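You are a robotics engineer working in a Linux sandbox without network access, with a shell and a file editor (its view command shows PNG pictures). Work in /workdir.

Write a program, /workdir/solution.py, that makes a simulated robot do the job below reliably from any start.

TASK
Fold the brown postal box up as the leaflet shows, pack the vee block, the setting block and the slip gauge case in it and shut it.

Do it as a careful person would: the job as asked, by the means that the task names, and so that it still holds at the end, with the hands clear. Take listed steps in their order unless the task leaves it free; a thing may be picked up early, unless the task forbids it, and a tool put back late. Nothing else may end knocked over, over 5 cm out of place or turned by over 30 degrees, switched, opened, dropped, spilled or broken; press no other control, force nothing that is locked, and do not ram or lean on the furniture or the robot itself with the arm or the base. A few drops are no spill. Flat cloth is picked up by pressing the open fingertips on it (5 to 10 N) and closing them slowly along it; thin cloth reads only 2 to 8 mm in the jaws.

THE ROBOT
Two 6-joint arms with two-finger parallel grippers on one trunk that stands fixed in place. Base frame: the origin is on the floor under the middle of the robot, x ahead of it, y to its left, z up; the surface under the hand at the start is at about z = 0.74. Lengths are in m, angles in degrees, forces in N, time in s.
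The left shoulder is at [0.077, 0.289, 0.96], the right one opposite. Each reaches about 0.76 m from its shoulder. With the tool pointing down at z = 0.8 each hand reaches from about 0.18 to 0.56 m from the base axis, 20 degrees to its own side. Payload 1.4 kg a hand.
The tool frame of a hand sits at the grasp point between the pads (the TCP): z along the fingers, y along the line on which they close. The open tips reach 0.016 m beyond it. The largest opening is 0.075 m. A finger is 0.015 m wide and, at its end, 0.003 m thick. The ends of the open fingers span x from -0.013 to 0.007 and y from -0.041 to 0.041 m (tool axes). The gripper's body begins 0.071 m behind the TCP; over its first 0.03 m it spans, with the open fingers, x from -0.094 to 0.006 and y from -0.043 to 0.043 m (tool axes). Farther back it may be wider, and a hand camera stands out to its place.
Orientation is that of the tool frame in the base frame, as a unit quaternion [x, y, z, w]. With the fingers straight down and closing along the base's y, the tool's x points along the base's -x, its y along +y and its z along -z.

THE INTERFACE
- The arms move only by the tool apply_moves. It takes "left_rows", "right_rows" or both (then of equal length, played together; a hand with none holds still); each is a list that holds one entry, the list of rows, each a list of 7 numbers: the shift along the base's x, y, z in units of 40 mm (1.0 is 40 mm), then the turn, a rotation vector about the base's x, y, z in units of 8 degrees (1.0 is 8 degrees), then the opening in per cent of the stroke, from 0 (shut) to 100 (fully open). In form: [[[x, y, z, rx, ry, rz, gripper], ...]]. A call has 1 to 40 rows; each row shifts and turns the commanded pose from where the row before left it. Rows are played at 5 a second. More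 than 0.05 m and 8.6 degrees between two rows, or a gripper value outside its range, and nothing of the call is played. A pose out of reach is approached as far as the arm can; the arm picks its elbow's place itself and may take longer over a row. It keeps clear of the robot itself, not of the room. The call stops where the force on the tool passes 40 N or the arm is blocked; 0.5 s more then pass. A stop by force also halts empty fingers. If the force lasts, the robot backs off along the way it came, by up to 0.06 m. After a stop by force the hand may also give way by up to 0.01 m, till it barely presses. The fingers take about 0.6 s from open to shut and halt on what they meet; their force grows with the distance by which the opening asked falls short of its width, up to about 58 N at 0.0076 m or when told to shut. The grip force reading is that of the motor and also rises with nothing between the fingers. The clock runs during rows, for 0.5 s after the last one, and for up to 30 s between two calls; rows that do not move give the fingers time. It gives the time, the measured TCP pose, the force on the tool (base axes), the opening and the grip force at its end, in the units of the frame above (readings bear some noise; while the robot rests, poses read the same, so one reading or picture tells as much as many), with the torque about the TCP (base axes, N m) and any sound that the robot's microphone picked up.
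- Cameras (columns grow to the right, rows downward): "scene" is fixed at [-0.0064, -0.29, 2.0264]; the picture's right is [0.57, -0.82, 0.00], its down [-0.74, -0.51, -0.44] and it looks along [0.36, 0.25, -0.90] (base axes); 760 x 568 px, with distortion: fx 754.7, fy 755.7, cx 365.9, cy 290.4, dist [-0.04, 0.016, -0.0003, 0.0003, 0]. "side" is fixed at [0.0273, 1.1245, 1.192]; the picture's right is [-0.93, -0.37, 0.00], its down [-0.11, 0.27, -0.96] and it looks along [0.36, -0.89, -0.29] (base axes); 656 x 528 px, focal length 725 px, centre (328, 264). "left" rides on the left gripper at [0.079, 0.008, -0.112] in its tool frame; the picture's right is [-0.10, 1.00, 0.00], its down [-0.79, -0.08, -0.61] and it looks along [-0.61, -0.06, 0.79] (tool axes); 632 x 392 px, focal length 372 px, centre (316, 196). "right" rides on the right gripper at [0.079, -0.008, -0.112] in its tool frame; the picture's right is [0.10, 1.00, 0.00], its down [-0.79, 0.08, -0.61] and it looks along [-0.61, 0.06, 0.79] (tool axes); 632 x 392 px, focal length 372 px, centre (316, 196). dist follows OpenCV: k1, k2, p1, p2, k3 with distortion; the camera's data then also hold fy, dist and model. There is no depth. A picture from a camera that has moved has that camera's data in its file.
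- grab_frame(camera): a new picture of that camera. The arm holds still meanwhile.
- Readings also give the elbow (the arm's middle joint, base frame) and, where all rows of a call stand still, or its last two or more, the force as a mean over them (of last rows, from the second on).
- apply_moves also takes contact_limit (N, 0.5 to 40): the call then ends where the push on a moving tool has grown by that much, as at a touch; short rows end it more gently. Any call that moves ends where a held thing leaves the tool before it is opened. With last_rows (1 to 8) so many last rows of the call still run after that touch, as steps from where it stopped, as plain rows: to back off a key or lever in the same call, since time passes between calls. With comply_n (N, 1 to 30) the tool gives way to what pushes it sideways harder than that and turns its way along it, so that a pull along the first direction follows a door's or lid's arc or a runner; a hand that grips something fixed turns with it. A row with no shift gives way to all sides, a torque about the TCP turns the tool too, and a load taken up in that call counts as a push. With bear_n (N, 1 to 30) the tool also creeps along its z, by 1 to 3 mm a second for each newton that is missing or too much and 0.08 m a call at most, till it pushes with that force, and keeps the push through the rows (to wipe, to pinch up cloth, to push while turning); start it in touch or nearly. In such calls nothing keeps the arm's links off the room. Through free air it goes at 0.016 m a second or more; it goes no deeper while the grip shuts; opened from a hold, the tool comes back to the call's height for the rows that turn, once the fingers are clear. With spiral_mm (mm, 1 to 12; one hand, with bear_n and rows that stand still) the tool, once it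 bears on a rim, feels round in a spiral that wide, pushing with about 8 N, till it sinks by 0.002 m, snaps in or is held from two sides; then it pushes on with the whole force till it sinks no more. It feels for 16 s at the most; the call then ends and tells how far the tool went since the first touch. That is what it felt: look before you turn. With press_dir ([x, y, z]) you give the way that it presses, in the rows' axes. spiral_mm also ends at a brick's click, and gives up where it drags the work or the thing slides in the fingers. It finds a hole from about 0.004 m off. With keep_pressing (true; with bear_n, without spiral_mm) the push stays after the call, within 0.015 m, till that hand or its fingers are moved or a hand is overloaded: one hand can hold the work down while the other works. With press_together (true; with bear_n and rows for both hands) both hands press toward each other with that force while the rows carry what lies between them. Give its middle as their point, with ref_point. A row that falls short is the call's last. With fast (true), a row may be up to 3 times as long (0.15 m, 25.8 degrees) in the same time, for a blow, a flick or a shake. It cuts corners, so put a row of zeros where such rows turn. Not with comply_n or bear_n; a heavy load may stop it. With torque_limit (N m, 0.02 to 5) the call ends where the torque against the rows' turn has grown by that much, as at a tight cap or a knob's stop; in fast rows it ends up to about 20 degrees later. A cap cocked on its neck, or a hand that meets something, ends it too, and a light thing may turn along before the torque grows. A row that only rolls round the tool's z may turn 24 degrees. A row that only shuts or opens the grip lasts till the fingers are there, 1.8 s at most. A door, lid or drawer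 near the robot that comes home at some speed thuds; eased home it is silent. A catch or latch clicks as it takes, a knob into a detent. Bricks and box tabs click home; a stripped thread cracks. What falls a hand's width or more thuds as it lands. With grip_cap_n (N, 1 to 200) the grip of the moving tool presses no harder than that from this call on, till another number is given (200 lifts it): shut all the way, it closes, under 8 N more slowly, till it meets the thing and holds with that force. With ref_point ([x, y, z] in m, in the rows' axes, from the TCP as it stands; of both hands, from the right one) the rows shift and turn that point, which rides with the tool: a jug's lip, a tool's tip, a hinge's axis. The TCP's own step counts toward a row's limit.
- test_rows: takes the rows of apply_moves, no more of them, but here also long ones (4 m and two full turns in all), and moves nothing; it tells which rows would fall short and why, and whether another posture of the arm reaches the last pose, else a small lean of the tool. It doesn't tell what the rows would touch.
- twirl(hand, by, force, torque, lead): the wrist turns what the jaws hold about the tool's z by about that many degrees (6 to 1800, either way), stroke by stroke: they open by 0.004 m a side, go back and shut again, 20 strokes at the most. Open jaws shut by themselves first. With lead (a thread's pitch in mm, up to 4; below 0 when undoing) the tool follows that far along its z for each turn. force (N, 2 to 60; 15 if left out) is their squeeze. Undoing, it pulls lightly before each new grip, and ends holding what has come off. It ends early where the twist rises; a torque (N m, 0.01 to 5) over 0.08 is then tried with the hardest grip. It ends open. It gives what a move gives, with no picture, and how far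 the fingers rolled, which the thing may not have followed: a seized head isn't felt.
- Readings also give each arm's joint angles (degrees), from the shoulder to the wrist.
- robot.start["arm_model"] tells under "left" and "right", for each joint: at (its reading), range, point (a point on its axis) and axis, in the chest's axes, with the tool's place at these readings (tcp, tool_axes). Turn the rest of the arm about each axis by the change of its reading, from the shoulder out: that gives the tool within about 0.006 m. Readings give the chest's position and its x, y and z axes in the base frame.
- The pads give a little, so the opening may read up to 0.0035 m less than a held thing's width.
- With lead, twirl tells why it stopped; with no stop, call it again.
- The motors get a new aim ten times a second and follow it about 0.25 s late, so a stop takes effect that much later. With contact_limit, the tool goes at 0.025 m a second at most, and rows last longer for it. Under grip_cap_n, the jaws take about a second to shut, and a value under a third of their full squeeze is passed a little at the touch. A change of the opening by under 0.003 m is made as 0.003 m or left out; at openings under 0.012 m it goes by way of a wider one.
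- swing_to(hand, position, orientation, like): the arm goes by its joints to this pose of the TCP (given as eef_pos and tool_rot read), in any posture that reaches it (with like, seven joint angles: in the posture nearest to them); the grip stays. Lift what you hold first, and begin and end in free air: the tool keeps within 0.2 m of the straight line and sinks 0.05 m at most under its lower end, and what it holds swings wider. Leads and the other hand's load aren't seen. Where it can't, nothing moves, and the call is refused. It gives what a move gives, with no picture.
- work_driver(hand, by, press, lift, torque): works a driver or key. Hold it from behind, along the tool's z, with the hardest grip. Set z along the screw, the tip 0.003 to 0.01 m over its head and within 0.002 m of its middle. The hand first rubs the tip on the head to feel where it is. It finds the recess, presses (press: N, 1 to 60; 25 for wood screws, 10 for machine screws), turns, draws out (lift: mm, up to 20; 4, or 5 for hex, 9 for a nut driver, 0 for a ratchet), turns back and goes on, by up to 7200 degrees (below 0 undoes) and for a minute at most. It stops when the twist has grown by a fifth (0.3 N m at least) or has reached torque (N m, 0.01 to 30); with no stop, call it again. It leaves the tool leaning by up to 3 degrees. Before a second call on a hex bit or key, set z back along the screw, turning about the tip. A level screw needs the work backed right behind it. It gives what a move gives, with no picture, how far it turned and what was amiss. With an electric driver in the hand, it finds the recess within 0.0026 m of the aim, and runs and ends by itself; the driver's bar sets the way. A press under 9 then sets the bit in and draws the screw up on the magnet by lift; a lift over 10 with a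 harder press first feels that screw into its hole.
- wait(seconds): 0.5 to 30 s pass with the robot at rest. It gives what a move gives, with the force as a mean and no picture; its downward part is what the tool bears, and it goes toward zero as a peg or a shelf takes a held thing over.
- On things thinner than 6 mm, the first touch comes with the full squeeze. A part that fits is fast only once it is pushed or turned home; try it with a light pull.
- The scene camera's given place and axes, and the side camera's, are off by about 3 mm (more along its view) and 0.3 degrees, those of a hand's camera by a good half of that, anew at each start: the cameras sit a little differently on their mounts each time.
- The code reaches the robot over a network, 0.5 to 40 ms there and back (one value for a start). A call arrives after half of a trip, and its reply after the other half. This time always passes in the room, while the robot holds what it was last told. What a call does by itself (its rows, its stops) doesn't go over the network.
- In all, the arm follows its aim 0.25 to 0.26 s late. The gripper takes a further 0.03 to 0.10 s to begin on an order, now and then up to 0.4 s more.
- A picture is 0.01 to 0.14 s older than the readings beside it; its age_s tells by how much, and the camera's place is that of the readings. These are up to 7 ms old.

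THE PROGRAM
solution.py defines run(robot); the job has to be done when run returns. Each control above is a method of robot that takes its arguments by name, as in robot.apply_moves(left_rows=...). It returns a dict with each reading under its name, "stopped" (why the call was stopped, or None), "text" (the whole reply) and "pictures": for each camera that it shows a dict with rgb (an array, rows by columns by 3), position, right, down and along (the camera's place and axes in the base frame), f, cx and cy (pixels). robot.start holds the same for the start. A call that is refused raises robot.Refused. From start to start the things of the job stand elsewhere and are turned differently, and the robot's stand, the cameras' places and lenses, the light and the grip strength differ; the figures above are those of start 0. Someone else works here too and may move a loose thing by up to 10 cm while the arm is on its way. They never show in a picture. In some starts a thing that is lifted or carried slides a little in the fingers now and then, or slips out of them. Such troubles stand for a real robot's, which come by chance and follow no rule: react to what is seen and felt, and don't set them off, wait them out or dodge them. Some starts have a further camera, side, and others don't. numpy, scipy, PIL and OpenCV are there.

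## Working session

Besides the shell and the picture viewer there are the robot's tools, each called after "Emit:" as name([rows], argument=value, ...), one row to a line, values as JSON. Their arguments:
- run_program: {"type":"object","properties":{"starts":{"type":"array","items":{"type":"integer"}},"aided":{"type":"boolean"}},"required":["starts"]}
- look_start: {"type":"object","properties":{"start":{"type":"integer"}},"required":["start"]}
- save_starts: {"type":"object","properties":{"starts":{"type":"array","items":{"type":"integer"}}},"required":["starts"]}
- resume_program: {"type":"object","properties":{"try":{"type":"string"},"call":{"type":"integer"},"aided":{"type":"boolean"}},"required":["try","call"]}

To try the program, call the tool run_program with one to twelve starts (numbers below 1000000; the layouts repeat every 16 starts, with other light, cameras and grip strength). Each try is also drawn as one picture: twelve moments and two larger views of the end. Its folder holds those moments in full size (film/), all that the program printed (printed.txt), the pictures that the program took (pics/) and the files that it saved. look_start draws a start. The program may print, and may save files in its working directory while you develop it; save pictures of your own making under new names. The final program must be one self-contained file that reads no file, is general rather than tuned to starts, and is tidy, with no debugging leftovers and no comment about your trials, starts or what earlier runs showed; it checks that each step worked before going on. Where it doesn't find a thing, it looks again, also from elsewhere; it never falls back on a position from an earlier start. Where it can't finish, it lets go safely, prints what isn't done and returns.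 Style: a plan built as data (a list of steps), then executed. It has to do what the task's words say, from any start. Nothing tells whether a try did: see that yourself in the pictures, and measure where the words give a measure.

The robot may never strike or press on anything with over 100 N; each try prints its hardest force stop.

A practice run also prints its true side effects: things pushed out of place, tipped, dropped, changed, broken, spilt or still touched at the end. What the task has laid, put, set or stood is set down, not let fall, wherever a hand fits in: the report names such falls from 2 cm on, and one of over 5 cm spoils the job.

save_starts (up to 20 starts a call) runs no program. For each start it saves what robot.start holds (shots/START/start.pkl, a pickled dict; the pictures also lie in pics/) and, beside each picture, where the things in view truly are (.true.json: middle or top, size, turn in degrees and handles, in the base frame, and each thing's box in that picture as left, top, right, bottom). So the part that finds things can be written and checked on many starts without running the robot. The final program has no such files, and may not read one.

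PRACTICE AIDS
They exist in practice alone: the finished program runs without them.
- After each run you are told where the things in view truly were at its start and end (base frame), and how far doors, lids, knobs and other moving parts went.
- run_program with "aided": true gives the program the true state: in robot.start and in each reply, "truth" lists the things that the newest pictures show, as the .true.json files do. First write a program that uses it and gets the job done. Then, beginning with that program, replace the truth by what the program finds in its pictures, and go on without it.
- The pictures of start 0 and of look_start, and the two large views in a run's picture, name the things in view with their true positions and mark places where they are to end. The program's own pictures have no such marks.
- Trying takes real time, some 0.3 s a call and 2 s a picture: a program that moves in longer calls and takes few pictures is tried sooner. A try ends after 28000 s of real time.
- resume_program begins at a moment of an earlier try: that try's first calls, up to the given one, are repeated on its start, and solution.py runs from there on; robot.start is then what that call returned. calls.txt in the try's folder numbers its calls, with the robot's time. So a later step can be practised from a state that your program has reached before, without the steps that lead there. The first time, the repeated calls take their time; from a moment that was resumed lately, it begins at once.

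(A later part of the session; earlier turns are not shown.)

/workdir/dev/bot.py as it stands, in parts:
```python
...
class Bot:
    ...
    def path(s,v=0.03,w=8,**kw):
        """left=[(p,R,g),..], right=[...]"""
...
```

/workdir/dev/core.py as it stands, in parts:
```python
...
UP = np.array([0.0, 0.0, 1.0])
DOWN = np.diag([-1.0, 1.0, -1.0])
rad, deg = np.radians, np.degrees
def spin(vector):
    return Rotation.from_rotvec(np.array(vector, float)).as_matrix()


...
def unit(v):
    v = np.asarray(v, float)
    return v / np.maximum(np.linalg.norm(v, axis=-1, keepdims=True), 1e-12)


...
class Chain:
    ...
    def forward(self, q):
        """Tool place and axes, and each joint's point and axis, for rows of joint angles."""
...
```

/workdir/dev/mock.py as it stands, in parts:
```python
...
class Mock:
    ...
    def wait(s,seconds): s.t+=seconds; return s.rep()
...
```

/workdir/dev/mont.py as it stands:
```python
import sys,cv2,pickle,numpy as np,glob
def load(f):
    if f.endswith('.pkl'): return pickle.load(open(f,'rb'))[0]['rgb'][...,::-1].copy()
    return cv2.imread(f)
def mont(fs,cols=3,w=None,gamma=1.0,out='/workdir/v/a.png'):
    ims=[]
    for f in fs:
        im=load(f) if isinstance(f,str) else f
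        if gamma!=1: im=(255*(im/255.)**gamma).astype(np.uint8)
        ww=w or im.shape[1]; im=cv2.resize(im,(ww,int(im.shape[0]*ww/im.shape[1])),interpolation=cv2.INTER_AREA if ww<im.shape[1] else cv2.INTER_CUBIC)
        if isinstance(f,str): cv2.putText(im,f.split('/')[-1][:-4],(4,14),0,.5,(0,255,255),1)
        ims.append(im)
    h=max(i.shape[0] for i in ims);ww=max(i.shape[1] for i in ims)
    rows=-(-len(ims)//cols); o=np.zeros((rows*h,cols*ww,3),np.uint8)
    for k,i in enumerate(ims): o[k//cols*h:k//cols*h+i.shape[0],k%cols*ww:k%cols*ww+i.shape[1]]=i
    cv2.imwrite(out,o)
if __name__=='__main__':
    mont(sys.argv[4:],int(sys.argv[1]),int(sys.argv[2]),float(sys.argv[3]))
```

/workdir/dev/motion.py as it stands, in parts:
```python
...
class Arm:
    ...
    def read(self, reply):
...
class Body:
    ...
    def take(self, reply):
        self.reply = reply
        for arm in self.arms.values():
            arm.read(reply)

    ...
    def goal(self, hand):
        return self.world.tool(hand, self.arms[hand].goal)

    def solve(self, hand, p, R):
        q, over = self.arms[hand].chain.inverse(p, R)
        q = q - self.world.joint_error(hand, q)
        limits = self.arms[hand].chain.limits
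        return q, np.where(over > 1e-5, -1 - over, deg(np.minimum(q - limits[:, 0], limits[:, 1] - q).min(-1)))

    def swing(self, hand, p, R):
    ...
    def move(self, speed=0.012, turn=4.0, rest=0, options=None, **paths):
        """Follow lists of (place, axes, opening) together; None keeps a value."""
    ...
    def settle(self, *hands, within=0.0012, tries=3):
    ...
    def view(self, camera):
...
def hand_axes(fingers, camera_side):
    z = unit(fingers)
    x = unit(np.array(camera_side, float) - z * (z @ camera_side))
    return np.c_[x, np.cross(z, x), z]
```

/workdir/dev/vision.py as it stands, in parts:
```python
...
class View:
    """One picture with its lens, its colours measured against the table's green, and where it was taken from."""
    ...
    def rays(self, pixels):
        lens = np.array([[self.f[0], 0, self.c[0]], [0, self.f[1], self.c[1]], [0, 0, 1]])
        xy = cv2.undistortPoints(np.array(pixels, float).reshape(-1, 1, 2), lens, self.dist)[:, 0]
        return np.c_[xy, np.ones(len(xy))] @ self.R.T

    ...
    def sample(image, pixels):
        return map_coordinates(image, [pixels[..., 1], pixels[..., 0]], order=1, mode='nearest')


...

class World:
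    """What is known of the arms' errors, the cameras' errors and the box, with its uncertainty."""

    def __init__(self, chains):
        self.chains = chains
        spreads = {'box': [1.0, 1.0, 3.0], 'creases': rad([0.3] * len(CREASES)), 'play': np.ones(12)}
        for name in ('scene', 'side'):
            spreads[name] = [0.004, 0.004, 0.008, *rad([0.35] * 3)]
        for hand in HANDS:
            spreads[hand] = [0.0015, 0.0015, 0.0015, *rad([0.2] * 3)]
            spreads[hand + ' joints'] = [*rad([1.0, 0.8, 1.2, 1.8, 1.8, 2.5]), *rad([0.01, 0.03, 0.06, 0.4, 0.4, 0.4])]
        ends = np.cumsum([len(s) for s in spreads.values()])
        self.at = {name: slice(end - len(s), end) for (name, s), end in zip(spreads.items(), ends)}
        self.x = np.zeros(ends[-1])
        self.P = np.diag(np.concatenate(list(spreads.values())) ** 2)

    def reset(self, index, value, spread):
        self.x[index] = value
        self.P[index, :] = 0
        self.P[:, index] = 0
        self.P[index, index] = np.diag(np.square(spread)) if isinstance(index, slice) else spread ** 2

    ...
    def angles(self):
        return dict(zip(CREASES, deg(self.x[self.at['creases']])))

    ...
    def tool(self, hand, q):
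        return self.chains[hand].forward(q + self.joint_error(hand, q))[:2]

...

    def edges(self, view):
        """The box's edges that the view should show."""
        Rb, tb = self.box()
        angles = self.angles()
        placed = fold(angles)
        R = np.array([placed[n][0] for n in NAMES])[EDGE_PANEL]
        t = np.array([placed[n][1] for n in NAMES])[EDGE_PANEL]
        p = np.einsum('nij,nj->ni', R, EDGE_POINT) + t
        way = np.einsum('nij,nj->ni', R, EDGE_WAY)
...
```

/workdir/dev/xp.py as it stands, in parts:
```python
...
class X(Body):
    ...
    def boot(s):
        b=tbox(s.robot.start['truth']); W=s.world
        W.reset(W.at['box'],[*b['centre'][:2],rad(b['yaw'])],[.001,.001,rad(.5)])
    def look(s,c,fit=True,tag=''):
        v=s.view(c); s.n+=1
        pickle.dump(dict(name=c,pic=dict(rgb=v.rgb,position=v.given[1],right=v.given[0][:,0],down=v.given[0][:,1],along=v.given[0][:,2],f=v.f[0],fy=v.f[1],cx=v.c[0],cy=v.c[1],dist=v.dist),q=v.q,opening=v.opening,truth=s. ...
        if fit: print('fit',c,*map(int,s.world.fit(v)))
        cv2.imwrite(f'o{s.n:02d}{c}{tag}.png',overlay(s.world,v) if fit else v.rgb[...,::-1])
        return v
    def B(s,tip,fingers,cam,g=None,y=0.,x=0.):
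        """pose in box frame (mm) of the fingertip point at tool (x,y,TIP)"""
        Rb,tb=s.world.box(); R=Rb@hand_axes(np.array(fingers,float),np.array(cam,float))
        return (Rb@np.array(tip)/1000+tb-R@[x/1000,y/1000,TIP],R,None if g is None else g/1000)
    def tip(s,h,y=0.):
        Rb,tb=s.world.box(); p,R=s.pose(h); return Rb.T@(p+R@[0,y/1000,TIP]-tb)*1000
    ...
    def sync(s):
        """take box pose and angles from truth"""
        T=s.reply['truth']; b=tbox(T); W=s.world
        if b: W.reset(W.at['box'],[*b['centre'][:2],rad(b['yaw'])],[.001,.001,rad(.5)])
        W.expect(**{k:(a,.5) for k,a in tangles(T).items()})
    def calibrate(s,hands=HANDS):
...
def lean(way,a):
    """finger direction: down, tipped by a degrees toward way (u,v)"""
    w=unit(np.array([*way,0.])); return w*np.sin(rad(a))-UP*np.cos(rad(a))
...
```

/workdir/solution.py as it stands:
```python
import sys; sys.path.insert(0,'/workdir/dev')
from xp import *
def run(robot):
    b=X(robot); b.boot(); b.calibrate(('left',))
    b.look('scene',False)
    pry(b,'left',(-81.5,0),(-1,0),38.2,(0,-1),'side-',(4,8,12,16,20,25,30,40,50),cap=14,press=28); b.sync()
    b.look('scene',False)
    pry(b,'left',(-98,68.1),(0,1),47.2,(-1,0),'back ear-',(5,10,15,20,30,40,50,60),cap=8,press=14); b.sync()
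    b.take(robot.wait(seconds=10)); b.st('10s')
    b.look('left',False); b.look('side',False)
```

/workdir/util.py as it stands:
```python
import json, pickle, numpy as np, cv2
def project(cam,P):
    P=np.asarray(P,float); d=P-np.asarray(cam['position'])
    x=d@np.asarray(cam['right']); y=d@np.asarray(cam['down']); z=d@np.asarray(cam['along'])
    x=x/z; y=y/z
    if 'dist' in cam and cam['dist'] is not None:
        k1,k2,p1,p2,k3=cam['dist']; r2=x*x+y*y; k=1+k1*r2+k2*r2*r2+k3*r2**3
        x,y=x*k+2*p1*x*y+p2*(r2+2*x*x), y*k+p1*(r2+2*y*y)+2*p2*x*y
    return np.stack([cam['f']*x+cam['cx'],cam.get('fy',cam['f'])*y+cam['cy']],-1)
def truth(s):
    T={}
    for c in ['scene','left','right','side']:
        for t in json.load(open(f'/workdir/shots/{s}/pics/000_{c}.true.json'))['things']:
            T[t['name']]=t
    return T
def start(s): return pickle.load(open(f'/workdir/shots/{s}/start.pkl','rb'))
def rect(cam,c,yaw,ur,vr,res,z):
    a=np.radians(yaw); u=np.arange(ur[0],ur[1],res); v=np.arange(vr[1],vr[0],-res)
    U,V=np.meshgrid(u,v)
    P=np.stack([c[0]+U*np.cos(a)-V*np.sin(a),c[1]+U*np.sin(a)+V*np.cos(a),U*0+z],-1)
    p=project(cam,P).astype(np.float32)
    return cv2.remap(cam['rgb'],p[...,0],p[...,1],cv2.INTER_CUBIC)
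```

View /workdir/v/a.png

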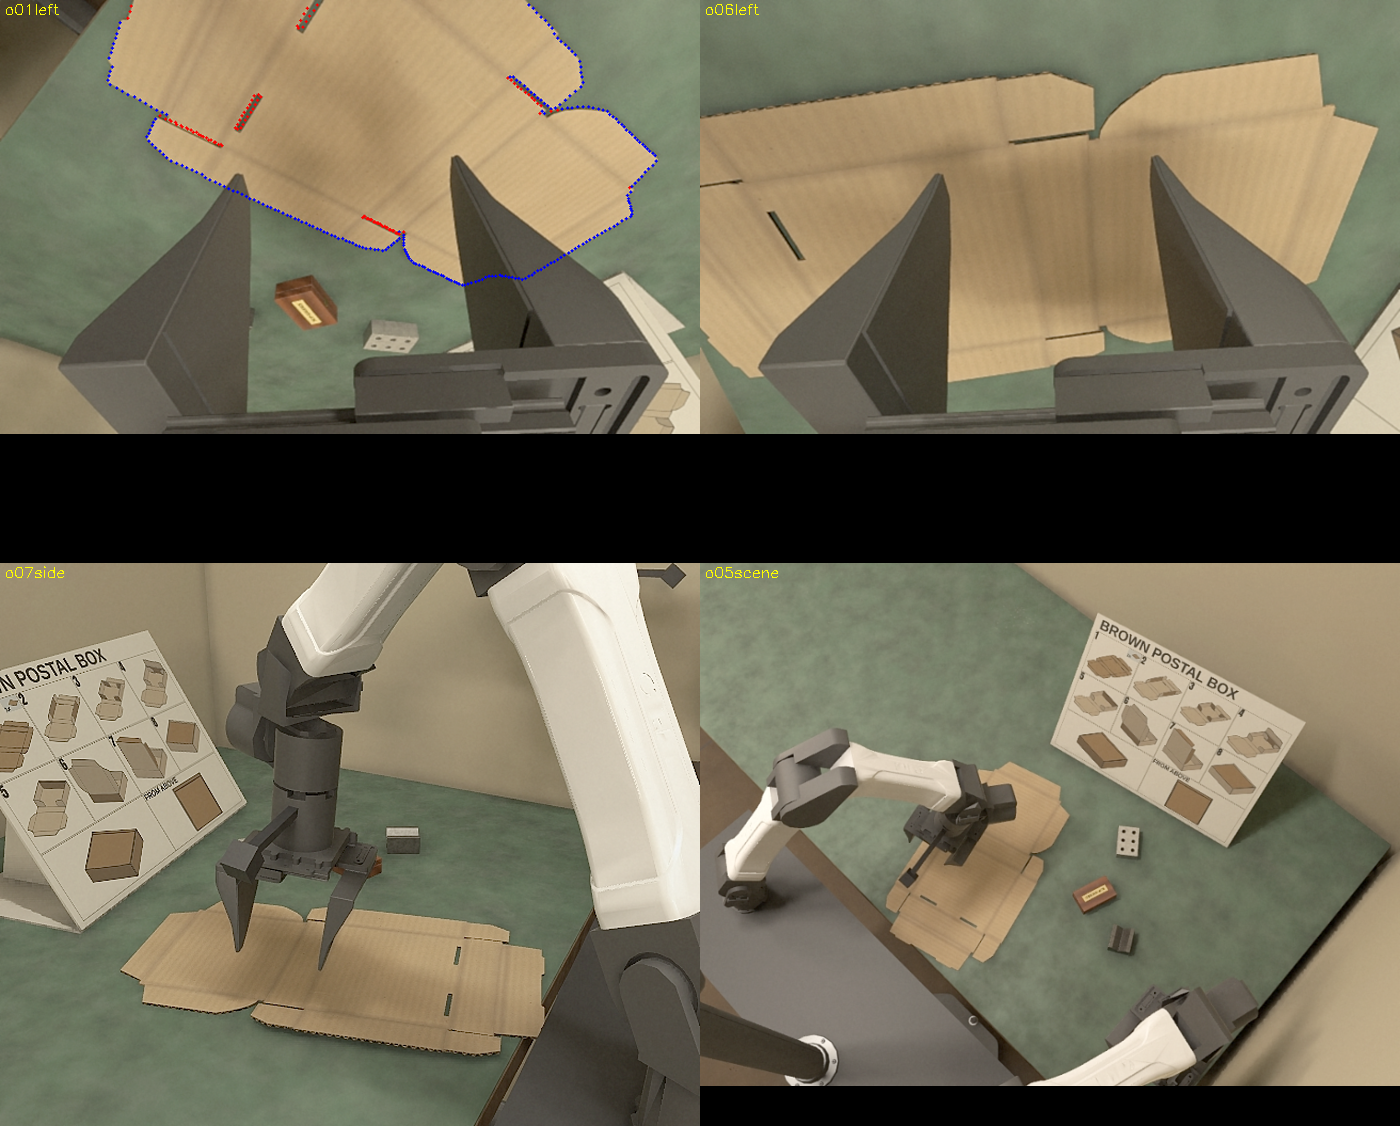

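```bash
cd /workdir && cat > /tmp/a.py <<'E'
import sys; sys.path[:0]=['/workdir','/workdir/dev']
from util import *; from motion import *
np.set_printoptions(precision=2,suppress=True,linewidth=200)
for s in range(16):
    S=start(s); o=[]
    for h in HANDS:
        a=Arm(h,S); p,R=a.chain.forward(a.q)[:2]; c=S['pictures'][h]
        o+= [(R.T@(np.array(c['position'])-p)*1000).round(0), R.T@c['along'], round(c['f']),c['rgb'].shape[:2],round(c['cx']),round(c['cy']),'D' if c.get('dist') is not None else '']
    print(s,*o,list(S['pictures']))
print(deg(a.chain.limits), a.chain.points, a.chain.links)
E
python3 /tmp/a.py | cut -c1-200; cat runs/003_start7/solution.py | head -30
```

```text
0 [  79.    9. -113.] [-0.61 -0.06  0.79] 372 (392, 632) 316 196  [  78.   -8. -113.] [-0.61  0.06  0.79] 372 (392, 632) 316 196  ['scene', 'right', 'left', 'side']
1 [  79.    8. -113.] [-0.61 -0.06  0.79] 372 (392, 632) 316 196  [  78.   -8. -113.] [-0.61  0.06  0.79] 372 (392, 632) 316 196  ['scene', 'right', 'left', 'side']
2 [  79.    8. -113.] [-0.61 -0.06  0.79] 372 (392, 632) 316 196  [  78.   -8. -113.] [-0.61  0.06  0.79] 372 (392, 632) 316 196  ['scene', 'right', 'left', 'side']
3 [  79.    8. -113.] [-0.61 -0.06  0.79] 372 (392, 632) 316 196  [  78.   -8. -113.] [-0.61  0.06  0.79] 372 (392, 632) 316 196  ['scene', 'right', 'left', 'side']
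4 [  79.    9. -113.] [-0.61 -0.06  0.79] 372 (392, 632) 316 196  [  78.   -8. -113.] [-0.61  0.06  0.79] 372 (392, 632) 316 196  ['scene', 'right', 'left', 'side']
5 [  79.    8. -113.] [-0.61 -0.06  0.79] 372 (392, 632) 316 196  [  78.   -8. -113.] [-0.61  0.06  0.79] 372 (392, 632) 316 196  ['scene', 'right', 'left', 'side']
6 [  79.    8. -113.] [-0.61 -0.06  0.79] 372 (392, 632) 316 196  [  78.   -8. -113.] [-0.61  0.06  0.79] 372 (392, 632) 316 196  ['scene', 'right', 'left', 'side']
7 [  79.    8. -113.] [-0.61 -0.06  0.79] 372 (392, 632) 316 196  [  78.   -8. -113.] [-0.61  0.06  0.79] 372 (392, 632) 316 196  ['scene', 'right', 'left', 'side']
8 [  79.    8. -113.] [-0.61 -0.06  0.79] 372 (392, 632) 316 196  [  78.   -8. -113.] [-0.61  0.06  0.79] 372 (392, 632) 316 196  ['scene', 'right', 'left', 'side']
9 [  79.    8. -113.] [-0.61 -0.06  0.79] 372 (392, 632) 316 196  [  78.   -9. -113.] [-0.61  0.06  0.79] 372 (392, 632) 316 196  ['scene', 'right', 'left', 'side']
10 [  79.    8. -113.] [-0.61 -0.06  0.79] 372 (392, 632) 316 196  [  78.   -8. -113.] [-0.61  0.06  0.79] 372 (392, 632) 316 196  ['scene', 'right', 'left', 'side']
11 [  79.    8. -113.] [-0.61 -0.06  0.79] 372 (392, 632) 316 196  [  78.   -8. -113.] [-0.61  0.06  0.79] 372 (392, 632) 316 196  ['scene', 'right', 'left', 'side']
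12 [  79.    8. -113.] [-0.61 -0.06  0.79] 372 (392, 632) 316 196  [  78.   -9. -113.] [-0.61  0.06  0.79] 372 (392, 632) 316 196  ['scene', 'right', 'left', 'side']
13 [  79.    9. -113.] [-0.61 -0.06  0.79] 372 (392, 632) 316 196  [  78.   -8. -113.] [-0.61  0.06  0.79] 372 (392, 632) 316 196  ['scene', 'right', 'left', 'side']
14 [  79.    8. -113.] [-0.61 -0.06  0.79] 372 (392, 632) 316 196  [  78.   -8. -113.] [-0.61  0.06  0.79] 372 (392, 632) 316 196  ['scene', 'right', 'left', 'side']
15 [  79.    8. -113.] [-0.61 -0.06  0.79] 372 (392, 632) 316 196  [  78.   -8. -113.] [-0.61  0.06  0.79] 372 (392, 632) 316 196  ['scene', 'right', 'left', 'side']
[[-148.  173.]
 [ -88.  118.]
 [   2.  175.]
 [ -88.   88.]
 [   2.  178.]
 [-118.  118.]] [[ 0.06 -0.3   0.92]
 [ 0.08 -0.29  0.96]
 [ 0.15 -0.27  1.21]
 [ 0.39 -0.2   1.19]
 [ 0.42 -0.18  1.12]
 [ 0.39 -0.2   1.08]] [ 0.07+0.25j  0.25-0.02j -0.  -0.07j]
import sys; sys.path.insert(0,'/workdir/dev')
from bot import *
def run(robot):
    b=Bot(robot)
    # right hand looks at left hand
    def look(h,target,az,el,d,roll=0):
        along=np.array([np.cos(np.radians(el))*np.cos(np.radians(az)),np.cos(np.radians(el))*np.sin(np.radians(az)),-np.sin(np.radians(el))])
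        R=Rz(az)@Ry(-(52.5-el)-12)@DOWN
        p=np.array(target)-along*d-R@np.array([0.079,0,-0.112])
        return p,R
    p,R=look('right',[0.40,0.12,0.92],70,10,0.24)
    print(p)
    b.path(left=[([0.40,0.12,0.90],DOWN,100)],right=[(p,R,100)])
    print(b.last['text'])
    i=0
    for yaw,g in [(-20,100),(-20,0),(25,0),(70,0),(70,100),(70,40),(-65,40),(-110,0),(-110,100)]:
        b.path(left=[(None,Rz(yaw)@DOWN,g),(None,None,g),(None,None,g),(None,None,g)])
        print(b.last['left_gripper_width'],b.last['left_finger_force'])
        b.pic('right',f'g{i}'); b.pic('left',f'l{i}'); i+=1
```

```bash
cd /workdir && python3 dev/mont.py 3 632 0.6 runs/003_start7/{l0,l5,l1,g0,g3,g8}.pkl
```

```text
(no output)
```

View /workdir/v/a.png

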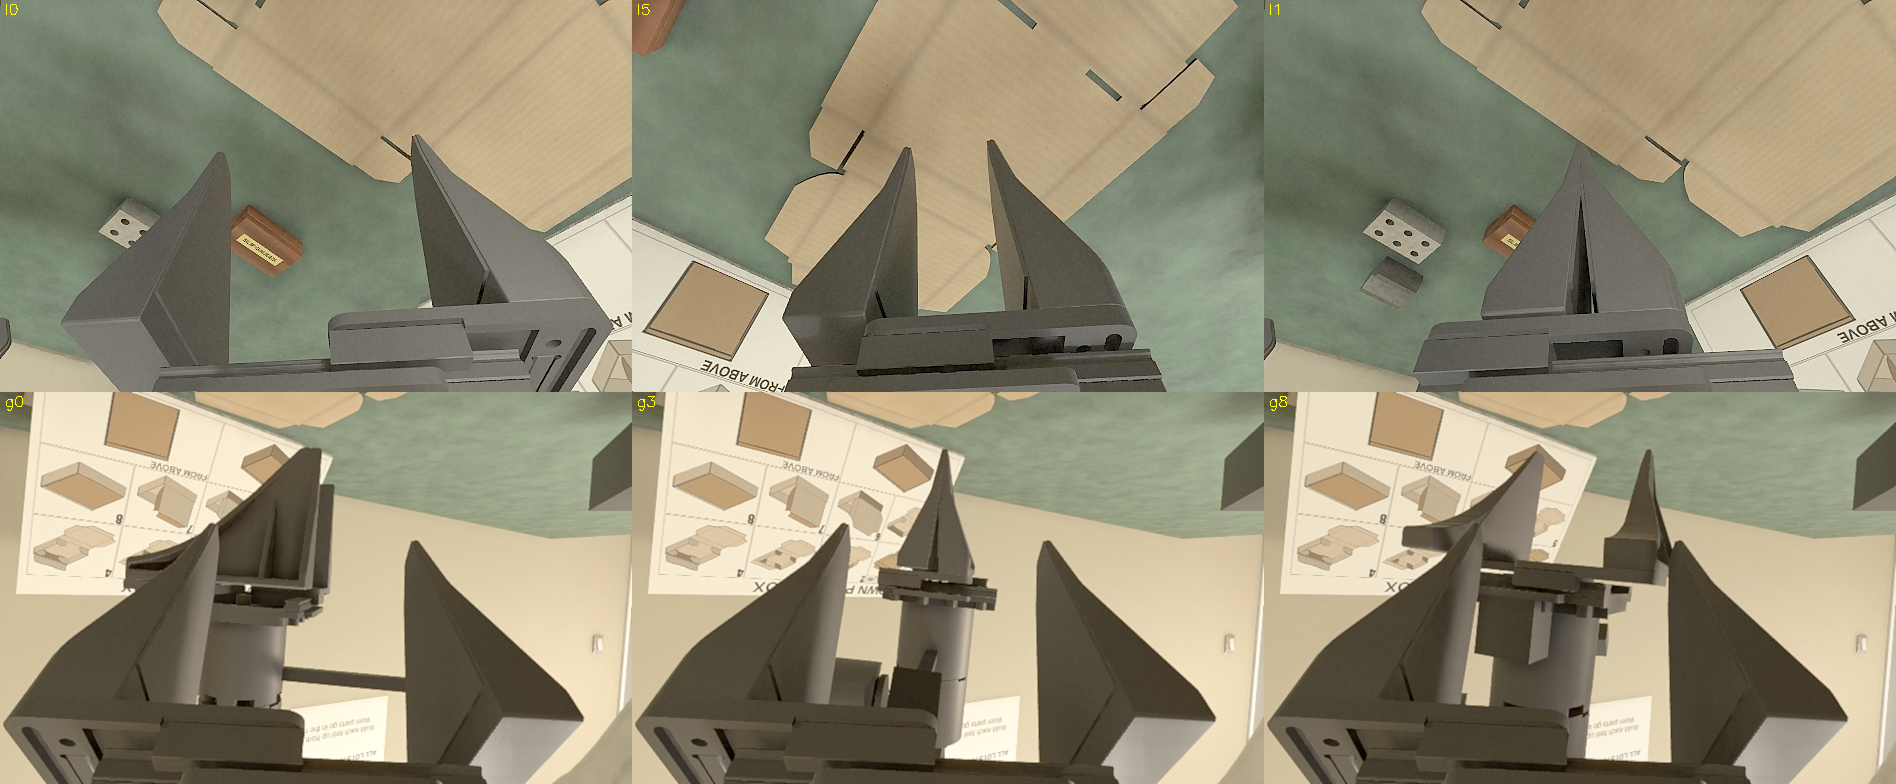

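```bash
cd /workdir && cat > dev/fing0.py <<'E'
import sys; sys.path[:0]=['/workdir','/workdir/dev']
from util import *; from motion import *
np.set_printoptions(precision=2,suppress=True,linewidth=200)
# nominal camera in tool frame (left); right is mirrored
data=[]
for s in range(16):
    S=start(s)
    for h in HANDS:
        a=Arm(h,S); p,R=a.chain.forward(a.q)[:2]; v=View(h,S['pictures'][h],a.q,a.opening)
        v.tool=(R.T@v.R,R.T@(v.t-p)); data.append(v)
v0=data[14]; v0.R,v0.t=v0.tool
# polylines in start 7 left picture, tip first
outer={-1:[(216,153),(205,170),(192,188),(170,213),(145,235),(120,259),(92,285),(63,321)],1:[(419,136),(432,151),(447,168),(470,189),(500,209),(530,228),(556,243),(590,285)]}
inner={-1:[(225,155),(229,168),(230,185),(230,210),(230,250),(229,290)],1:[(412,139),(411,155),(413,175),(417,200),(422,240),(429,285)]}
def back(px,axis,val):
    r=v0.rays(px); return v0.t+r*((val-v0.t[axis])/r[:,axis])[:,None]
for sg in (-1,1):
    print(sg,(back(outer[sg],0,.006)*1000).round(1).tolist()); print((back(inner[sg],1,sg*.0375)*1000).round(1).tolist())
ims=[]
for v in data[:12]:
    im=v.rgb if v.name=='left' else v.rgb[:,::-1]
    ims.append(np.hstack([im[130:200,185:255],im[115:185,390:460]]))
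im=np.vstack([np.hstack(ims[i:i+3]) for i in range(0,12,3)])
cv2.imwrite('/workdir/v/a.png',cv2.resize((255*(im/255.)**.6).astype(np.uint8)[...,::-1],None,fx=3,fy=3,interpolation=cv2.INTER_CUBIC))
E
python3 dev/fing0.py
```

```text
-1 [[6.0, -39.1, 15.1], [6.0, -40.7, 3.1], [6.0, -42.6, -8.0], [6.0, -46.4, -21.1], [6.0, -51.1, -30.9], [6.0, -54.9, -40.4], [6.0, -58.8, -49.3], [6.0, -60.7, -60.1]]
[[1.7, -37.5, 20.4], [-5.0, -37.5, 20.7], [-10.6, -37.5, 15.8], [-17.3, -37.5, 7.1], [-27.6, -37.5, -6.2], [-36.3, -37.5, -19.6]]
1 [[6.0, 41.2, 15.0], [6.0, 43.4, 3.4], [6.0, 45.6, -8.1], [6.0, 49.2, -20.4], [6.0, 54.4, -30.7], [6.0, 59.0, -39.3], [6.0, 62.8, -45.3], [6.0, 63.6, -58.7]]
[[7.7, 37.5, 10.2], [0.8, 37.5, 10.0], [-4.9, 37.5, 4.6], [-10.1, 37.5, -4.3], [-19.6, 37.5, -15.8], [-28.0, 37.5, -29.5]]
```

View /workdir/v/a.png

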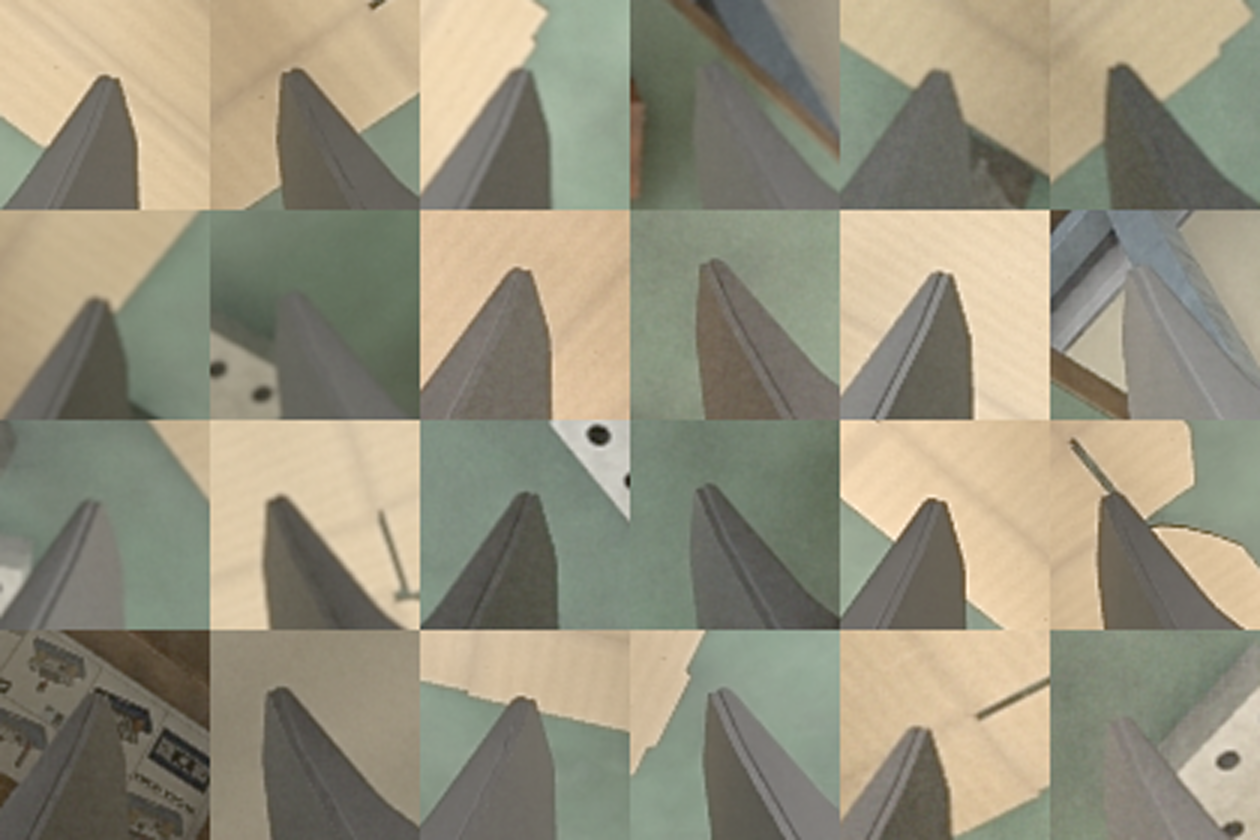

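```bash
cd /workdir && cat > dev/fing1.py <<'E'
import sys; sys.path[:0]=['/workdir','/workdir/dev']
from util import *; from motion import *
np.set_printoptions(precision=2,suppress=True,linewidth=200)
data=[]
for s in range(16):
    S=start(s)
    for h in HANDS:
        a=Arm(h,S); p,R=a.chain.forward(a.q)[:2]; v=View(h,S['pictures'][h],a.q,a.opening)
        v.tool=(R.T@v.R,R.T@(v.t-p)); v.m=np.zeros(6); data.append(v)
        v.lab=np.sqrt(cv2.GaussianBlur(v.rgb.astype(np.float32),(0,0),.7)+4)
F=np.array([[6,24.6,-59],[6,23.2,-47],[6,19.5,-40],[6,15.2,-31],[6,10.3,-21],[6,6.6,-8],[6,4.5,3],[6,2.6,16],[6,0,16],[-4,0,16],[-8,0,10],[-13.5,0,2],[-23,0,-10],[-32,0,-22]],float)
free=[(i,1) for i in range(8)]+[(i,0) for i in range(9,14)]
N=[3,2,3,3,4,4,5,2,3,3,3,3,3]
def samples(F):
    P=[];T=[]
    for sg in (-1,1):
        G=(F+[0,37.5,0])*[1,sg,1]/1000
        for a,b,n in zip(G,G[1:],N):
            for s in (np.arange(n)+.5)/n: P.append(a+(b-a)*s); T.append(unit(b-a)*sg)
    return np.array(P),np.array(T)
def proj(v,m,P):
    v.R,v.t=v.tool[0]@spin(m[3:]),v.tool[1]+v.tool[0]@m[:3]; return v.project(P)
def offsets(v,px,n,reach):
    s=np.arange(-reach-2,reach+2.1,.5); line=px[:,None]+s[:,None]*n[:,None]
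    c=np.stack([v.sample(np.exp(v.light),line)/np.exp(v.light).mean(),2*v.sample(v.warm,line)],-1)
    g=np.linalg.norm(c[:,4:]-c[:,:-4],axis=-1); s=s[2:-2]
    k=np.clip((g*(1-.3*(s/reach)**2)).argmax(1),1,len(s)-2); a,b,c=(g[np.arange(len(k)),k+d] for d in (-1,0,1))
    return s[k]+.5*np.clip(.5*(a-c)/np.minimum(a-2*b+c,-1e-6),-1,1),b
pri=np.diag(1/np.array([.0015,.0015,.002,*rad([.2]*3)])**2)
for it,reach in enumerate([14,10,7,5,4,3,3,3,3]):
    P,T=samples(F); A=np.eye(len(free))*.3; B=np.zeros(len(free)); res=[]
    for v in data:
        px=proj(v,v.m,P); t=unit(proj(v,v.m,P+T*1e-3)-px); n=np.c_[t[:,1],-t[:,0]]
        H=np.stack([((proj(v,v.m+e*1e-5,P)-px)*n).sum(1)/1e-5 for e in np.eye(6)],1)
        K=[]
        for i,j in free:
            G=F.copy();G[i,j]+=.01;K.append(((proj(v,v.m,samples(G)[0])-px)*n).sum(1)/.01)
        K=np.array(K).T; o,b=offsets(v,px,n,reach); d=np.zeros(6)
        for _ in range(5):
            r=o-H@d; w=(b>.08)/(1+(r/(.3*reach))**2)**2/(.3*reach)**2; I=pri+H.T@(H*w[:,None]); d=np.linalg.solve(I,H.T@(w*o)-pri@v.m)
        v.m=v.m+d; r=o-H@d; C=K.T@(H*w[:,None]); A+=K.T@(K*w[:,None])-C@np.linalg.solve(I,C.T); B+=K.T@(w*r); res.append(r); v.sd=np.sqrt(np.diag(np.linalg.inv(I)))
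    dF=np.linalg.solve(A,B)
    for (i,j),x in zip(free,dF): F[i,j]+=x
print(F.round(1).tolist()); res=np.array(res); print(np.median(res,0).round(1)); print((np.abs(res)<1).mean(1))
M=np.array([v.m for v in data]); print(M[:,:3].mean(0)*1e3,M[:,:3].std(0)*1e3,deg(M[:,3:].mean(0)),deg(M[:,3:].std(0)),data[0].sd*1e3); print(M[::2].mean(0)*1e3,M[1::2].mean(0)*1e3); print(M[24:26]*1e3)
E
python3 dev/fing1.py
```

```text
[[6.0, 25.6, -59.0], [6.0, 22.6, -47.0], [6.0, 19.7, -40.0], [6.0, 16.0, -31.0], [6.0, 11.7, -21.0], [6.0, 6.9, -8.0], [6.0, 5.1, 3.0], [6.0, 2.7, 16.0], [6.0, 0.0, 16.0], [-4.8, 0.0, 16.0], [-10.2, 0.0, 10.0], [-17.3, 0.0, 2.0], [-25.0, 0.0, -10.0], [-33.1, 0.0, -22.0]]
[ 0.3 -1.7 -0.3  0.  -0.1  0.   0.   0.1  0.  -0.1 -0.2 -0.1  0.2  0.5  0.2 -0.4 -0.2 -0.1 -0.  -0.   0.  -0.  -0.1 -0.1 -0.2  0.7  0.   0.  -0.  -0.  -0.1 -0.  -0.  -0.   0.  -0.  -0.   0.1  0.4
  0.3  0.3 -0.1 -0.3 -0.3 -0.  -0.1 -0.   0.   0.   0.  -0.1 -0.2 -0.1  0.3  0.5  0.3 -0.3 -0.1 -0.   0.1  0.2  0.1  0.1  0.   0.1 -0.2  0.7  0.   0.   0.  -0.  -0.  -0.  -0.  -0.  -0.  -0.1  0.
  0.1  0.1  0.2  0.3]
[0.94 0.88 0.94 0.93 0.95 0.91 0.91 0.94 0.95 0.85 0.96 0.91 0.93 0.85 0.94 0.85 0.95 0.89 0.93 0.89 0.95 0.94 0.91 0.91 0.93 0.95 0.94 0.91 0.93 0.85 0.95 0.93]
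[ 0.15 -1.26  0.91] [0.99 1.11 1.9 ] [0.06 0.03 0.04] [0.07 0.08 0.09] [0.46 0.27 0.27 2.17 2.9  1.59]
[-0.42 -0.99  1.14  0.94 -0.64  0.2 ] [ 0.73 -1.52  0.68  1.02  1.79  1.06]
[[ 0.85 -1.96 -0.19  2.25  0.37 -1.15]
 [ 1.98 -1.12  2.22  1.64  2.01 -0.63]]
```

```bash
cd /workdir && python3 - <<'E'
import re
s=open('dev/vision.py').read()
s=s.replace('''class World:
''','''# The outline of a finger as its camera sees it, in mm: tool x, distance out from its pad, tool z.
FINGER = np.array([[5.5, 22.6, -48.5], [5.5, 19.7, -41.5], [5.5, 16, -32.5], [5.5, 11.7, -22.5], [5.5, 6.9, -9.5],
                   [5.5, 5.1, 1.5], [5.5, 2.7, 14.5], [5.5, 0, 14.5], [-5.3, 0, 14.5], [-10.7, 0, 8.5],
                   [-17.8, 0, 0.5], [-25.5, 0, -11.5], [-33.6, 0, -23.5]]) / 1000


class World:
''',1)
s=s.replace('''    def edges(self, view):''','''    def fit_mount(self, view):
        """Learn from the outline of the open fingers how a hand's camera sits."""
        p, R = self.chains[view.name].forward(view.q)[:2]
        parts = (np.arange(3)[:, None, None] + 0.5) / 3
        outlines = [((FINGER + [0, STROKE / 2, 0]) * [1, s, 1]) @ R.T + p for s in (-1, 1)]
        points = np.concatenate([(o[:-1] + np.diff(o, axis=0) * parts).reshape(-1, 3) for o in outlines])
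        ways = np.concatenate([np.tile(unit(np.diff(o, axis=0)), (3, 1)) for o in outlines])

        def seen(mount, points):
            view.R, view.t = view.given[0] @ spin(mount[3:]), view.given[1] + view.given[0] @ mount[:3]
            return view.project(points)

        at = self.at[view.name]
        mount, prior = np.zeros(6), np.linalg.inv(self.P[at, at])
        layers = np.exp(view.light) / np.exp(view.light).mean(), 2 * view.warm
        for reach in (14, 10, 7, 5, 4, 3, 3):
            pixels = seen(mount, points)
            normal = unit(seen(mount, points + 0.001 * ways) - pixels)[:, ::-1] * [1, -1]
            H = np.stack([((seen(mount + 1e-5 * e, points) - pixels) * normal).sum(1) / 1e-5 for e in np.eye(6)], 1)
            s = np.arange(-reach - 1, reach + 1.1, 0.5)
            line = np.stack([view.sample(layer, pixels[:, None] + s[:, None] * normal[:, None]) for layer in layers], -1)
            offset, strength = peaks(np.linalg.norm(line[:, 4:] - line[:, :-4], axis=-1)
                                     * (1 - 0.3 * (s[2:-2] / reach) ** 2), s[2:-2])
            step, information = robust_step(H[strength > 0.08], offset[strength > 0.08], 0.3 * reach, prior, -mount)
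            mount = mount + step
        self.x[at], self.P[at, at] = mount, np.linalg.inv(information)

    def edges(self, view):''',1)
s+='''

def peaks(score, s):
    """Where along s each row of scores is highest, and how high."""
    k = np.clip(score.argmax(1), 1, len(s) - 2)
    a, b, c = (score[np.arange(len(k)), k + d] for d in (-1, 0, 1))
    return s[k] + (s[1] - s[0]) * np.clip(0.5 * (a - c) / np.minimum(a - 2 * b + c, -1e-6), -1, 1), b


def robust_step(H, offset, scale, prior, pull):
    """The change of state that explains most of the offsets, and the information that it rests on."""
    step = np.zeros(len(pull))
    for _ in range(5):
        weight = 1 / (1 + ((offset - H @ step) / scale) ** 2) ** 2 / scale ** 2
        information = prior + H.T @ (H * weight[:, None])
        step = np.linalg.solve(information, H.T @ (weight * offset) + prior @ pull)
    return step, information
'''
s=s.replace("spreads[hand] = [0.0015, 0.0015, 0.0015, *rad([0.2] * 3)]","spreads[hand] = [0.0012, 0.0012, 0.002, *rad([0.15] * 3)]")
open('dev/vision.py','w').write(s)
s=open('dev/xp.py').read()
s=s.replace("""        W.reset(W.at['box'],[*b['centre'][:2],rad(b['yaw'])],[.001,.001,rad(.5)])
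    def look""","""        W.reset(W.at['box'],[*b['centre'][:2],rad(b['yaw'])],[.001,.001,rad(.5)])
        for h in HANDS: W.fit_mount(View(h,s.robot.start['pictures'][h],s.arms[h].q,STROKE))
    def save(s):
        s.take(s.robot.wait(seconds=.5))
        pickle.dump((s.world.x,s.world.P,{h:(a.chain,a.goal,a.command,a.lag,a.grip) for h,a in s.arms.items()},s.casts),open('state_%.1f.pk'%s.reply['t'],'wb')); print('saved at t',s.reply['t'])
    def load(s,f):
        s.world.x,s.world.P,A,s.casts=pickle.load(open(f,'rb'))
        for h,a in s.arms.items(): a.chain,a.goal,a.command,a.lag,a.grip=A[h]; s.world.chains[h]=a.chain
    def look""",1)
open('dev/xp.py','w').write(s)
E
cat runs/011_start12/printed.txt | head -30; head -12 runs/011_start12/calls.txt | cut -c1-200
```

```text
fit left 191 259
fit left 173 240
fit left 141 203
left offsets [ 0.7 -0.8  0.5 -0.5  1.3  0.8  0.   0.   0.  -0.5  0.   0. ]
close B 42.4 0.9 A -22.8 2.8 ff 8.6 Fz 27.6 T -0.08  box [-5. -0.  1.] 0 t0 
th 4 roll -0 g 65/65 B 41.9 2.0 A -23.1 3.1 ff 16.5 Fz 25.7 T -0.83  box [-5. -0.  1.] 0 t0 s-=1
th 8 roll 2 g 65/65 B 41.9 4.2 A -23.0 3.4 ff 15.9 Fz 23.5 T -0.92  box [-5. -0.  1.] 0 t0 s-=4
th 12 roll 4 g 65/65 B 41.4 6.7 A -23.2 3.5 ff 15.4 Fz 23.3 T -0.95  box [-5. -0.  1.] 0 t0 s-=8
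th 16 roll 7 g 64/64 B 41.1 10.4 A -22.9 4.1 ff 13.5 Fz 21.9 T -0.97  box [-5. -0.  1.] 0 t0 s-=13
th 20 roll 9 g 64/64 B 40.6 13.4 A -22.9 4.3 ff 11.6 Fz 21.6 T -0.94  box [-5. -0.  1.] 0 t0 s-=17
th 25 roll 12 g 63/64 B 39.6 17.6 A -22.6 4.8 ff 7.0 Fz 20.8 T -0.95  box [-4. -0.  1.] 0 t0 s-=23
th 30 roll 15 g 62/60 B 38.2 21.0 A -20.0 5.3 ff 8.6 Fz 20.4 T -0.78  box [-4. -0.  1.] 0 t0 s-=28
th 40 roll 21 g 60/41 B 21.2 21.2 A -17.0 6.5 ff 0.1 Fz 17.4 T -0.41  box [-6.  0.  1.] 0 t0 s-=9
released box [-5.  1.  2.] 0 t0 s-=9
close B 47.2 1.6 A -20.9 5.1 ff 6.8 Fz 15.3 T -0.49  box [-1.  1.  8.] 0 t5 s-=5 bk=2
th 5 roll 1 g 68/68 B 46.8 6.4 A -21.2 5.6 ff 5.4 Fz 8.5 T -0.45  box [-1.  1.  8.] 0 t5 be-=6 s-=5 bk=2
th 10 roll 4 g 68/50 B 38.1 9.2 A -11.5 5.0 ff 0.0 Fz 7.0 T -0.24  box [-1.  1.  8.] 0 t4 s-=4 bk=1
released box [ 1. -1.  2.] 1 t0 s-=7
10s box [0. 0. 2.] 0 t0 s-=7
1 1.3 s swing_to
2 2.3 s swing_to
3 2.3 s grab_frame
4 5.3 s apply_moves
5 5.3 s grab_frame
6 9.8 s apply_moves
7 9.8 s grab_frame
8 10.2 s grab_frame
9 14.1 s apply_moves
10 15.8 s apply_moves
11 16.8 s apply_moves
12 19.7 s apply_moves
```

```bash
cd /workdir && cat >> dev/xp.py <<'E'
def pry2(b,h,hinge,n,L,cam,ths,th0=0,cap=14,press=28,gap=5,romax=35,turn=1.5,log=True):
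    n=np.array([*n,0.]); hinge=np.array([*hinge,0.]); cam=np.array([*cam,0.])
    sy=-np.sign(hand_axes(-UP,cam)[:,1]@n)
    P=lambda s,z,roll,g,gc=None:b.B(hinge+n*s+UP*z,lean(n[:2],roll),cam,g if gc is None else gc,y=sy*g/2)
    def st(t):
        g=b.arms[h].opening*500; B=b.tip(h,-sy*g)-hinge; A=b.tip(h,sy*g)-hinge
        print(t,'B %.1f %.1f A %.1f %.1f'%(B@n,B[2],A@n,A[2]),'ff',b.reply[h+'_finger_force'],'Fz',b.arms[h].force[2],end=' '); b.st('')
    s0=L+gap-75
    b.move(speed=.025,turn=7,**{h:[P(s0,70,-2.5,75)]}); b.move(rest=1,**{h:[P(s0,16,-2.5,75)]}); b.settle(h)
    b.move(speed=.004,rest=1,**{h:[P(s0,-3,-2.5,75)]}); st('touch')
    b.move(speed=.004,rest=1,**{h:[P(s0,-press,-2.5,75)]})
    b.move(rest=4,options=dict(grip_cap_n=cap),**{h:[P(s0,-press,-2.5,75,0)]}); st('close')
    corner=lambda t:np.array([L*np.cos(rad(t))+1.5*np.sin(rad(t)),1.5+L*np.sin(rad(t))-1.5*np.cos(rad(t))])
    sA=(b.tip(h,sy*b.arms[h].opening*500)-hinge)@n; d=b.arms[h].opening*1000-corner(th0)[0]; hh=corner(th0)[1]
    for th in ths:
        e=corner(th)+[d,-3]; roll=min(romax,deg(np.arctan2(e[1],e[0])-np.arcsin(hh/np.linalg.norm(e)))); g=e@[np.cos(rad(roll)),np.sin(rad(roll))]
        b.move(turn=turn,speed=.001,**{h:[P(sA,-press,roll,g,0 if th<50 else g-2)]})
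        if log: st(f'th {th} roll {roll:.0f} g {g:.0f}/{b.arms[h].opening*1000:.0f}')
        if b.arms[h].opening*1000<g-15: break
    b.move(rest=3,**{h:[P(sA,0,roll,g+8)]})
    b.move(rest=1,**{h:[P(sA,8,roll,75)]})
    b.move(**{h:[(b.goal(h)[0]+[0,0,.06],None,None)]}); b.st('released')
E
cat > solution.py <<'E'
import sys; sys.path.insert(0,'/workdir/dev')
from xp import *
def run(robot):
    b=X(robot); b.boot(); b.calibrate(('right','left'))
    b.swing('left',[.28,.38,.98],DOWN); b.look('scene'); b.save()
    pry2(b,'left',(-81.5,0),(-1,0),38.2,(0,-1),(15,25,32,40)); b.sync()
    pry2(b,'left',(-81.5,0),(-1,0),38.2,(0,-1),(30,45,60,75,90),th0=b.world.angles()['side-']); b.sync()
    b.take(robot.wait(seconds=10)); b.st('10s')
E
python3 dev/mock.py 12
```

```text
mock ok 80.4 36
```

Emit:
run_program(starts=[12], aided=true)

```text
start 12: the program ran to its end; ended at 79 s after 40 calls; force stops 0; side effects: none; picture: runs/012_start12/film.png
truly, at the start (base frame, m): brown postal box middle [0.358, 0.067, 0.741], turned -76.0 degrees; vee block middle [0.475, -0.219, 0.752], turned 118.0 degrees; brown postal box inside top [0.36, 0.067, 0.743], turned -76.0 degrees; setting block middle [0.633, -0.103, 0.75], turned 36.0 degrees; slip gauge case middle [0.507, -0.126, 0.751], turned 161.0 degrees; brown postal box left front ear middle [0.245, 0.141, 0.741], turned to 0.0 degrees (shut 90.0, open 0.0); brown postal box right front ear middle [0.295, -0.053, 0.741], turned to 0.0 degrees (shut 90.0, open 0.0); brown postal box front wall middle [0.27, 0.044, 0.741], turned to -0.0 degrees (shut 90.0, open 0.0); brown postal box wall top middle [0.249, 0.039, 0.741], turned to -0.0 degrees (shut 90.0, open 0.0); brown postal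 box inner wall middle [0.227, 0.033, 0.741], turned to 0.0 degrees (shut 90.0, open 0.0); brown postal box left side middle [0.333, 0.164, 0.741], turned to 0.0 degrees (shut 90.0, open 0.0); brown postal box right side middle [0.383, -0.031, 0.741], turned to 0.0 degrees (shut 90.0, open 0.0); brown postal box left back ear middle [0.421, 0.186, 0.741], turned to 0.0 degrees (shut 90.0, open 0.0); brown postal box back wall middle [0.446, 0.089, 0.741], turned to -0.0 degrees (shut 90.0, open 0.0); brown postal box right back ear middle [0.471, -0.008, 0.741], turned to 0.0 degrees (shut 90.0, open 0.0); brown postal box left lid wing middle [0.509, 0.2, 0.741], turned to 0.0 degrees (shut 90.0, open 0.0)
truly, at the end (base frame, m): brown postal box middle [0.356, 0.077, 0.742], turned -76.0 degrees; vee block middle [0.475, -0.219, 0.752], turned 118.0 degrees; brown postal box inside top [0.358, 0.078, 0.743], turned -76.0 degrees; setting block middle [0.633, -0.103, 0.75], turned 36.0 degrees; slip gauge case middle [0.507, -0.126, 0.751], turned 161.0 degrees; brown postal box left side middle [0.332, 0.175, 0.742], turned to 0.0 degrees (shut 90.0, open 0.0); brown postal box left back ear middle [0.42, 0.196, 0.742], turned to 0.0 degrees (shut 90.0, open 0.0); brown postal box left front ear middle [0.243, 0.153, 0.742], turned to 0.0 degrees (shut 90.0, open 0.0); brown postal box back wall middle [0.444, 0.099, 0.742], turned to 0.0 degrees (shut 90.0, open 0.0); brown postal box front wall middle [0.268, 0.055, 0.742], turned to 0.0 degrees (shut 90.0, open 0.0); brown postal box wall top middle [0.246, 0.05, 0.742], turned to -0.0 degrees (shut 90.0, open 0.0); brown postal box inner wall middle [0.225, 0.045, 0.742], turned to -0.0 degrees (shut 90.0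, open 0.0); brown postal box left lid wing middle [0.508, 0.208, 0.742], turned to 0.0 degrees (shut 90.0, open 0.0); brown postal box right side middle [0.38, -0.021, 0.742], turned to 0.0 degrees (shut 90.0, open 0.0); brown postal box lid middle [0.527, 0.119, 0.742], turned to -0.0 degrees (shut 90.0, open 0.0); brown postal box right back ear middle [0.468, 0.001, 0.742], turned to 0.0 degrees (shut 90.0, open 0.0)
truly, parts that move: brown postal box left front ear turns from 90 (shut) to 0 (open) degrees: 0 at the start, 0 to 0 on the way, 0 at the end; brown postal box right front ear turns from 90 (shut) to 0 (open) degrees: 0 at the start, 0 to 0 on the way, 0 at the end; brown postal box front wall turns from 90 (shut) to 0 (open) degrees: -0 at the start, -0 to -0 on the way, 0 at the end; brown postal box wall top turns from 90 (shut) to 0 (open) degrees: -0 at the start, -0 to -0 on the way, -0 at the end; brown postal box inner wall turns from 90 (shut) to 0 (open) degrees: 0 at the start, 0 to 0 on the way, -0 at the end; brown postal box left side turns from 90 (shut) to 0 (open) degrees: 0 at the start, 0 to 11.7 on the way, 0 at the end; brown postal box right side turns from 90 (shut) to 0 (open) degrees: 0 at the start, 0 to 0 on the way, 0 at the end; brown postal box left back ear turns from 90 (shut) to 0 (open) degrees: 0 at the start, 0 to 0 on the way, 0 at the end
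fit right 180 274
fit right 130 180
fit right 161 241
right offsets [-0.6  0.3  0.2  0.7 -1.1 -1.4  0.   0.   0.  -0.2 -0.   0. ]
fit left 186 246
fit left 175 241
fit left 139 206
left offsets [ 0.9 -0.8  0.8 -1.2  1.3  0.4  0.  -0.   0.  -0.1 -0.   0. ]
fit scene 293 333
saved at t 22.5
touch B 43.5 1.3 A -31.4 4.3 ff 0.0 Fz 9.2  box [-0.  0.  1.] 0 t0 
close B 40.3 0.3 A -25.5 2.6 ff 9.3 Fz 29.1  box [-5.  0.  1.] 0 t0 
th 15 roll 6 g 65/65 B 39.9 9.0 A -25.0 3.4 ff 14.6 Fz 21.5  box [-5.  0.  1.] 0 t0 s-=12
th 25 roll 12 g 64/46 B 22.0 12.9 A -22.7 4.2 ff 0.0 Fz 18.7  box [-6.  1.  1.] 0 t0 
released box [-5.  0.  2.] 0 t0 
touch B 45.2 0.9 A -29.8 3.2 ff 0.1 Fz 8.9  box [0. 0. 2.] 0 t0 
close B 41.0 0.3 A -25.5 2.4 ff 8.3 Fz 28.0  box [-5.  0.  1.] 0 t0 
th 30 roll 15 g 64/47 B 22.1 15.7 A -23.3 4.5 ff 0.0 Fz 19.7  box [-6.  0.  1.] 0 t0 
released box [-5.  0.  2.] 0 t0 
10s box [0. 0. 2.] 0 t0
```

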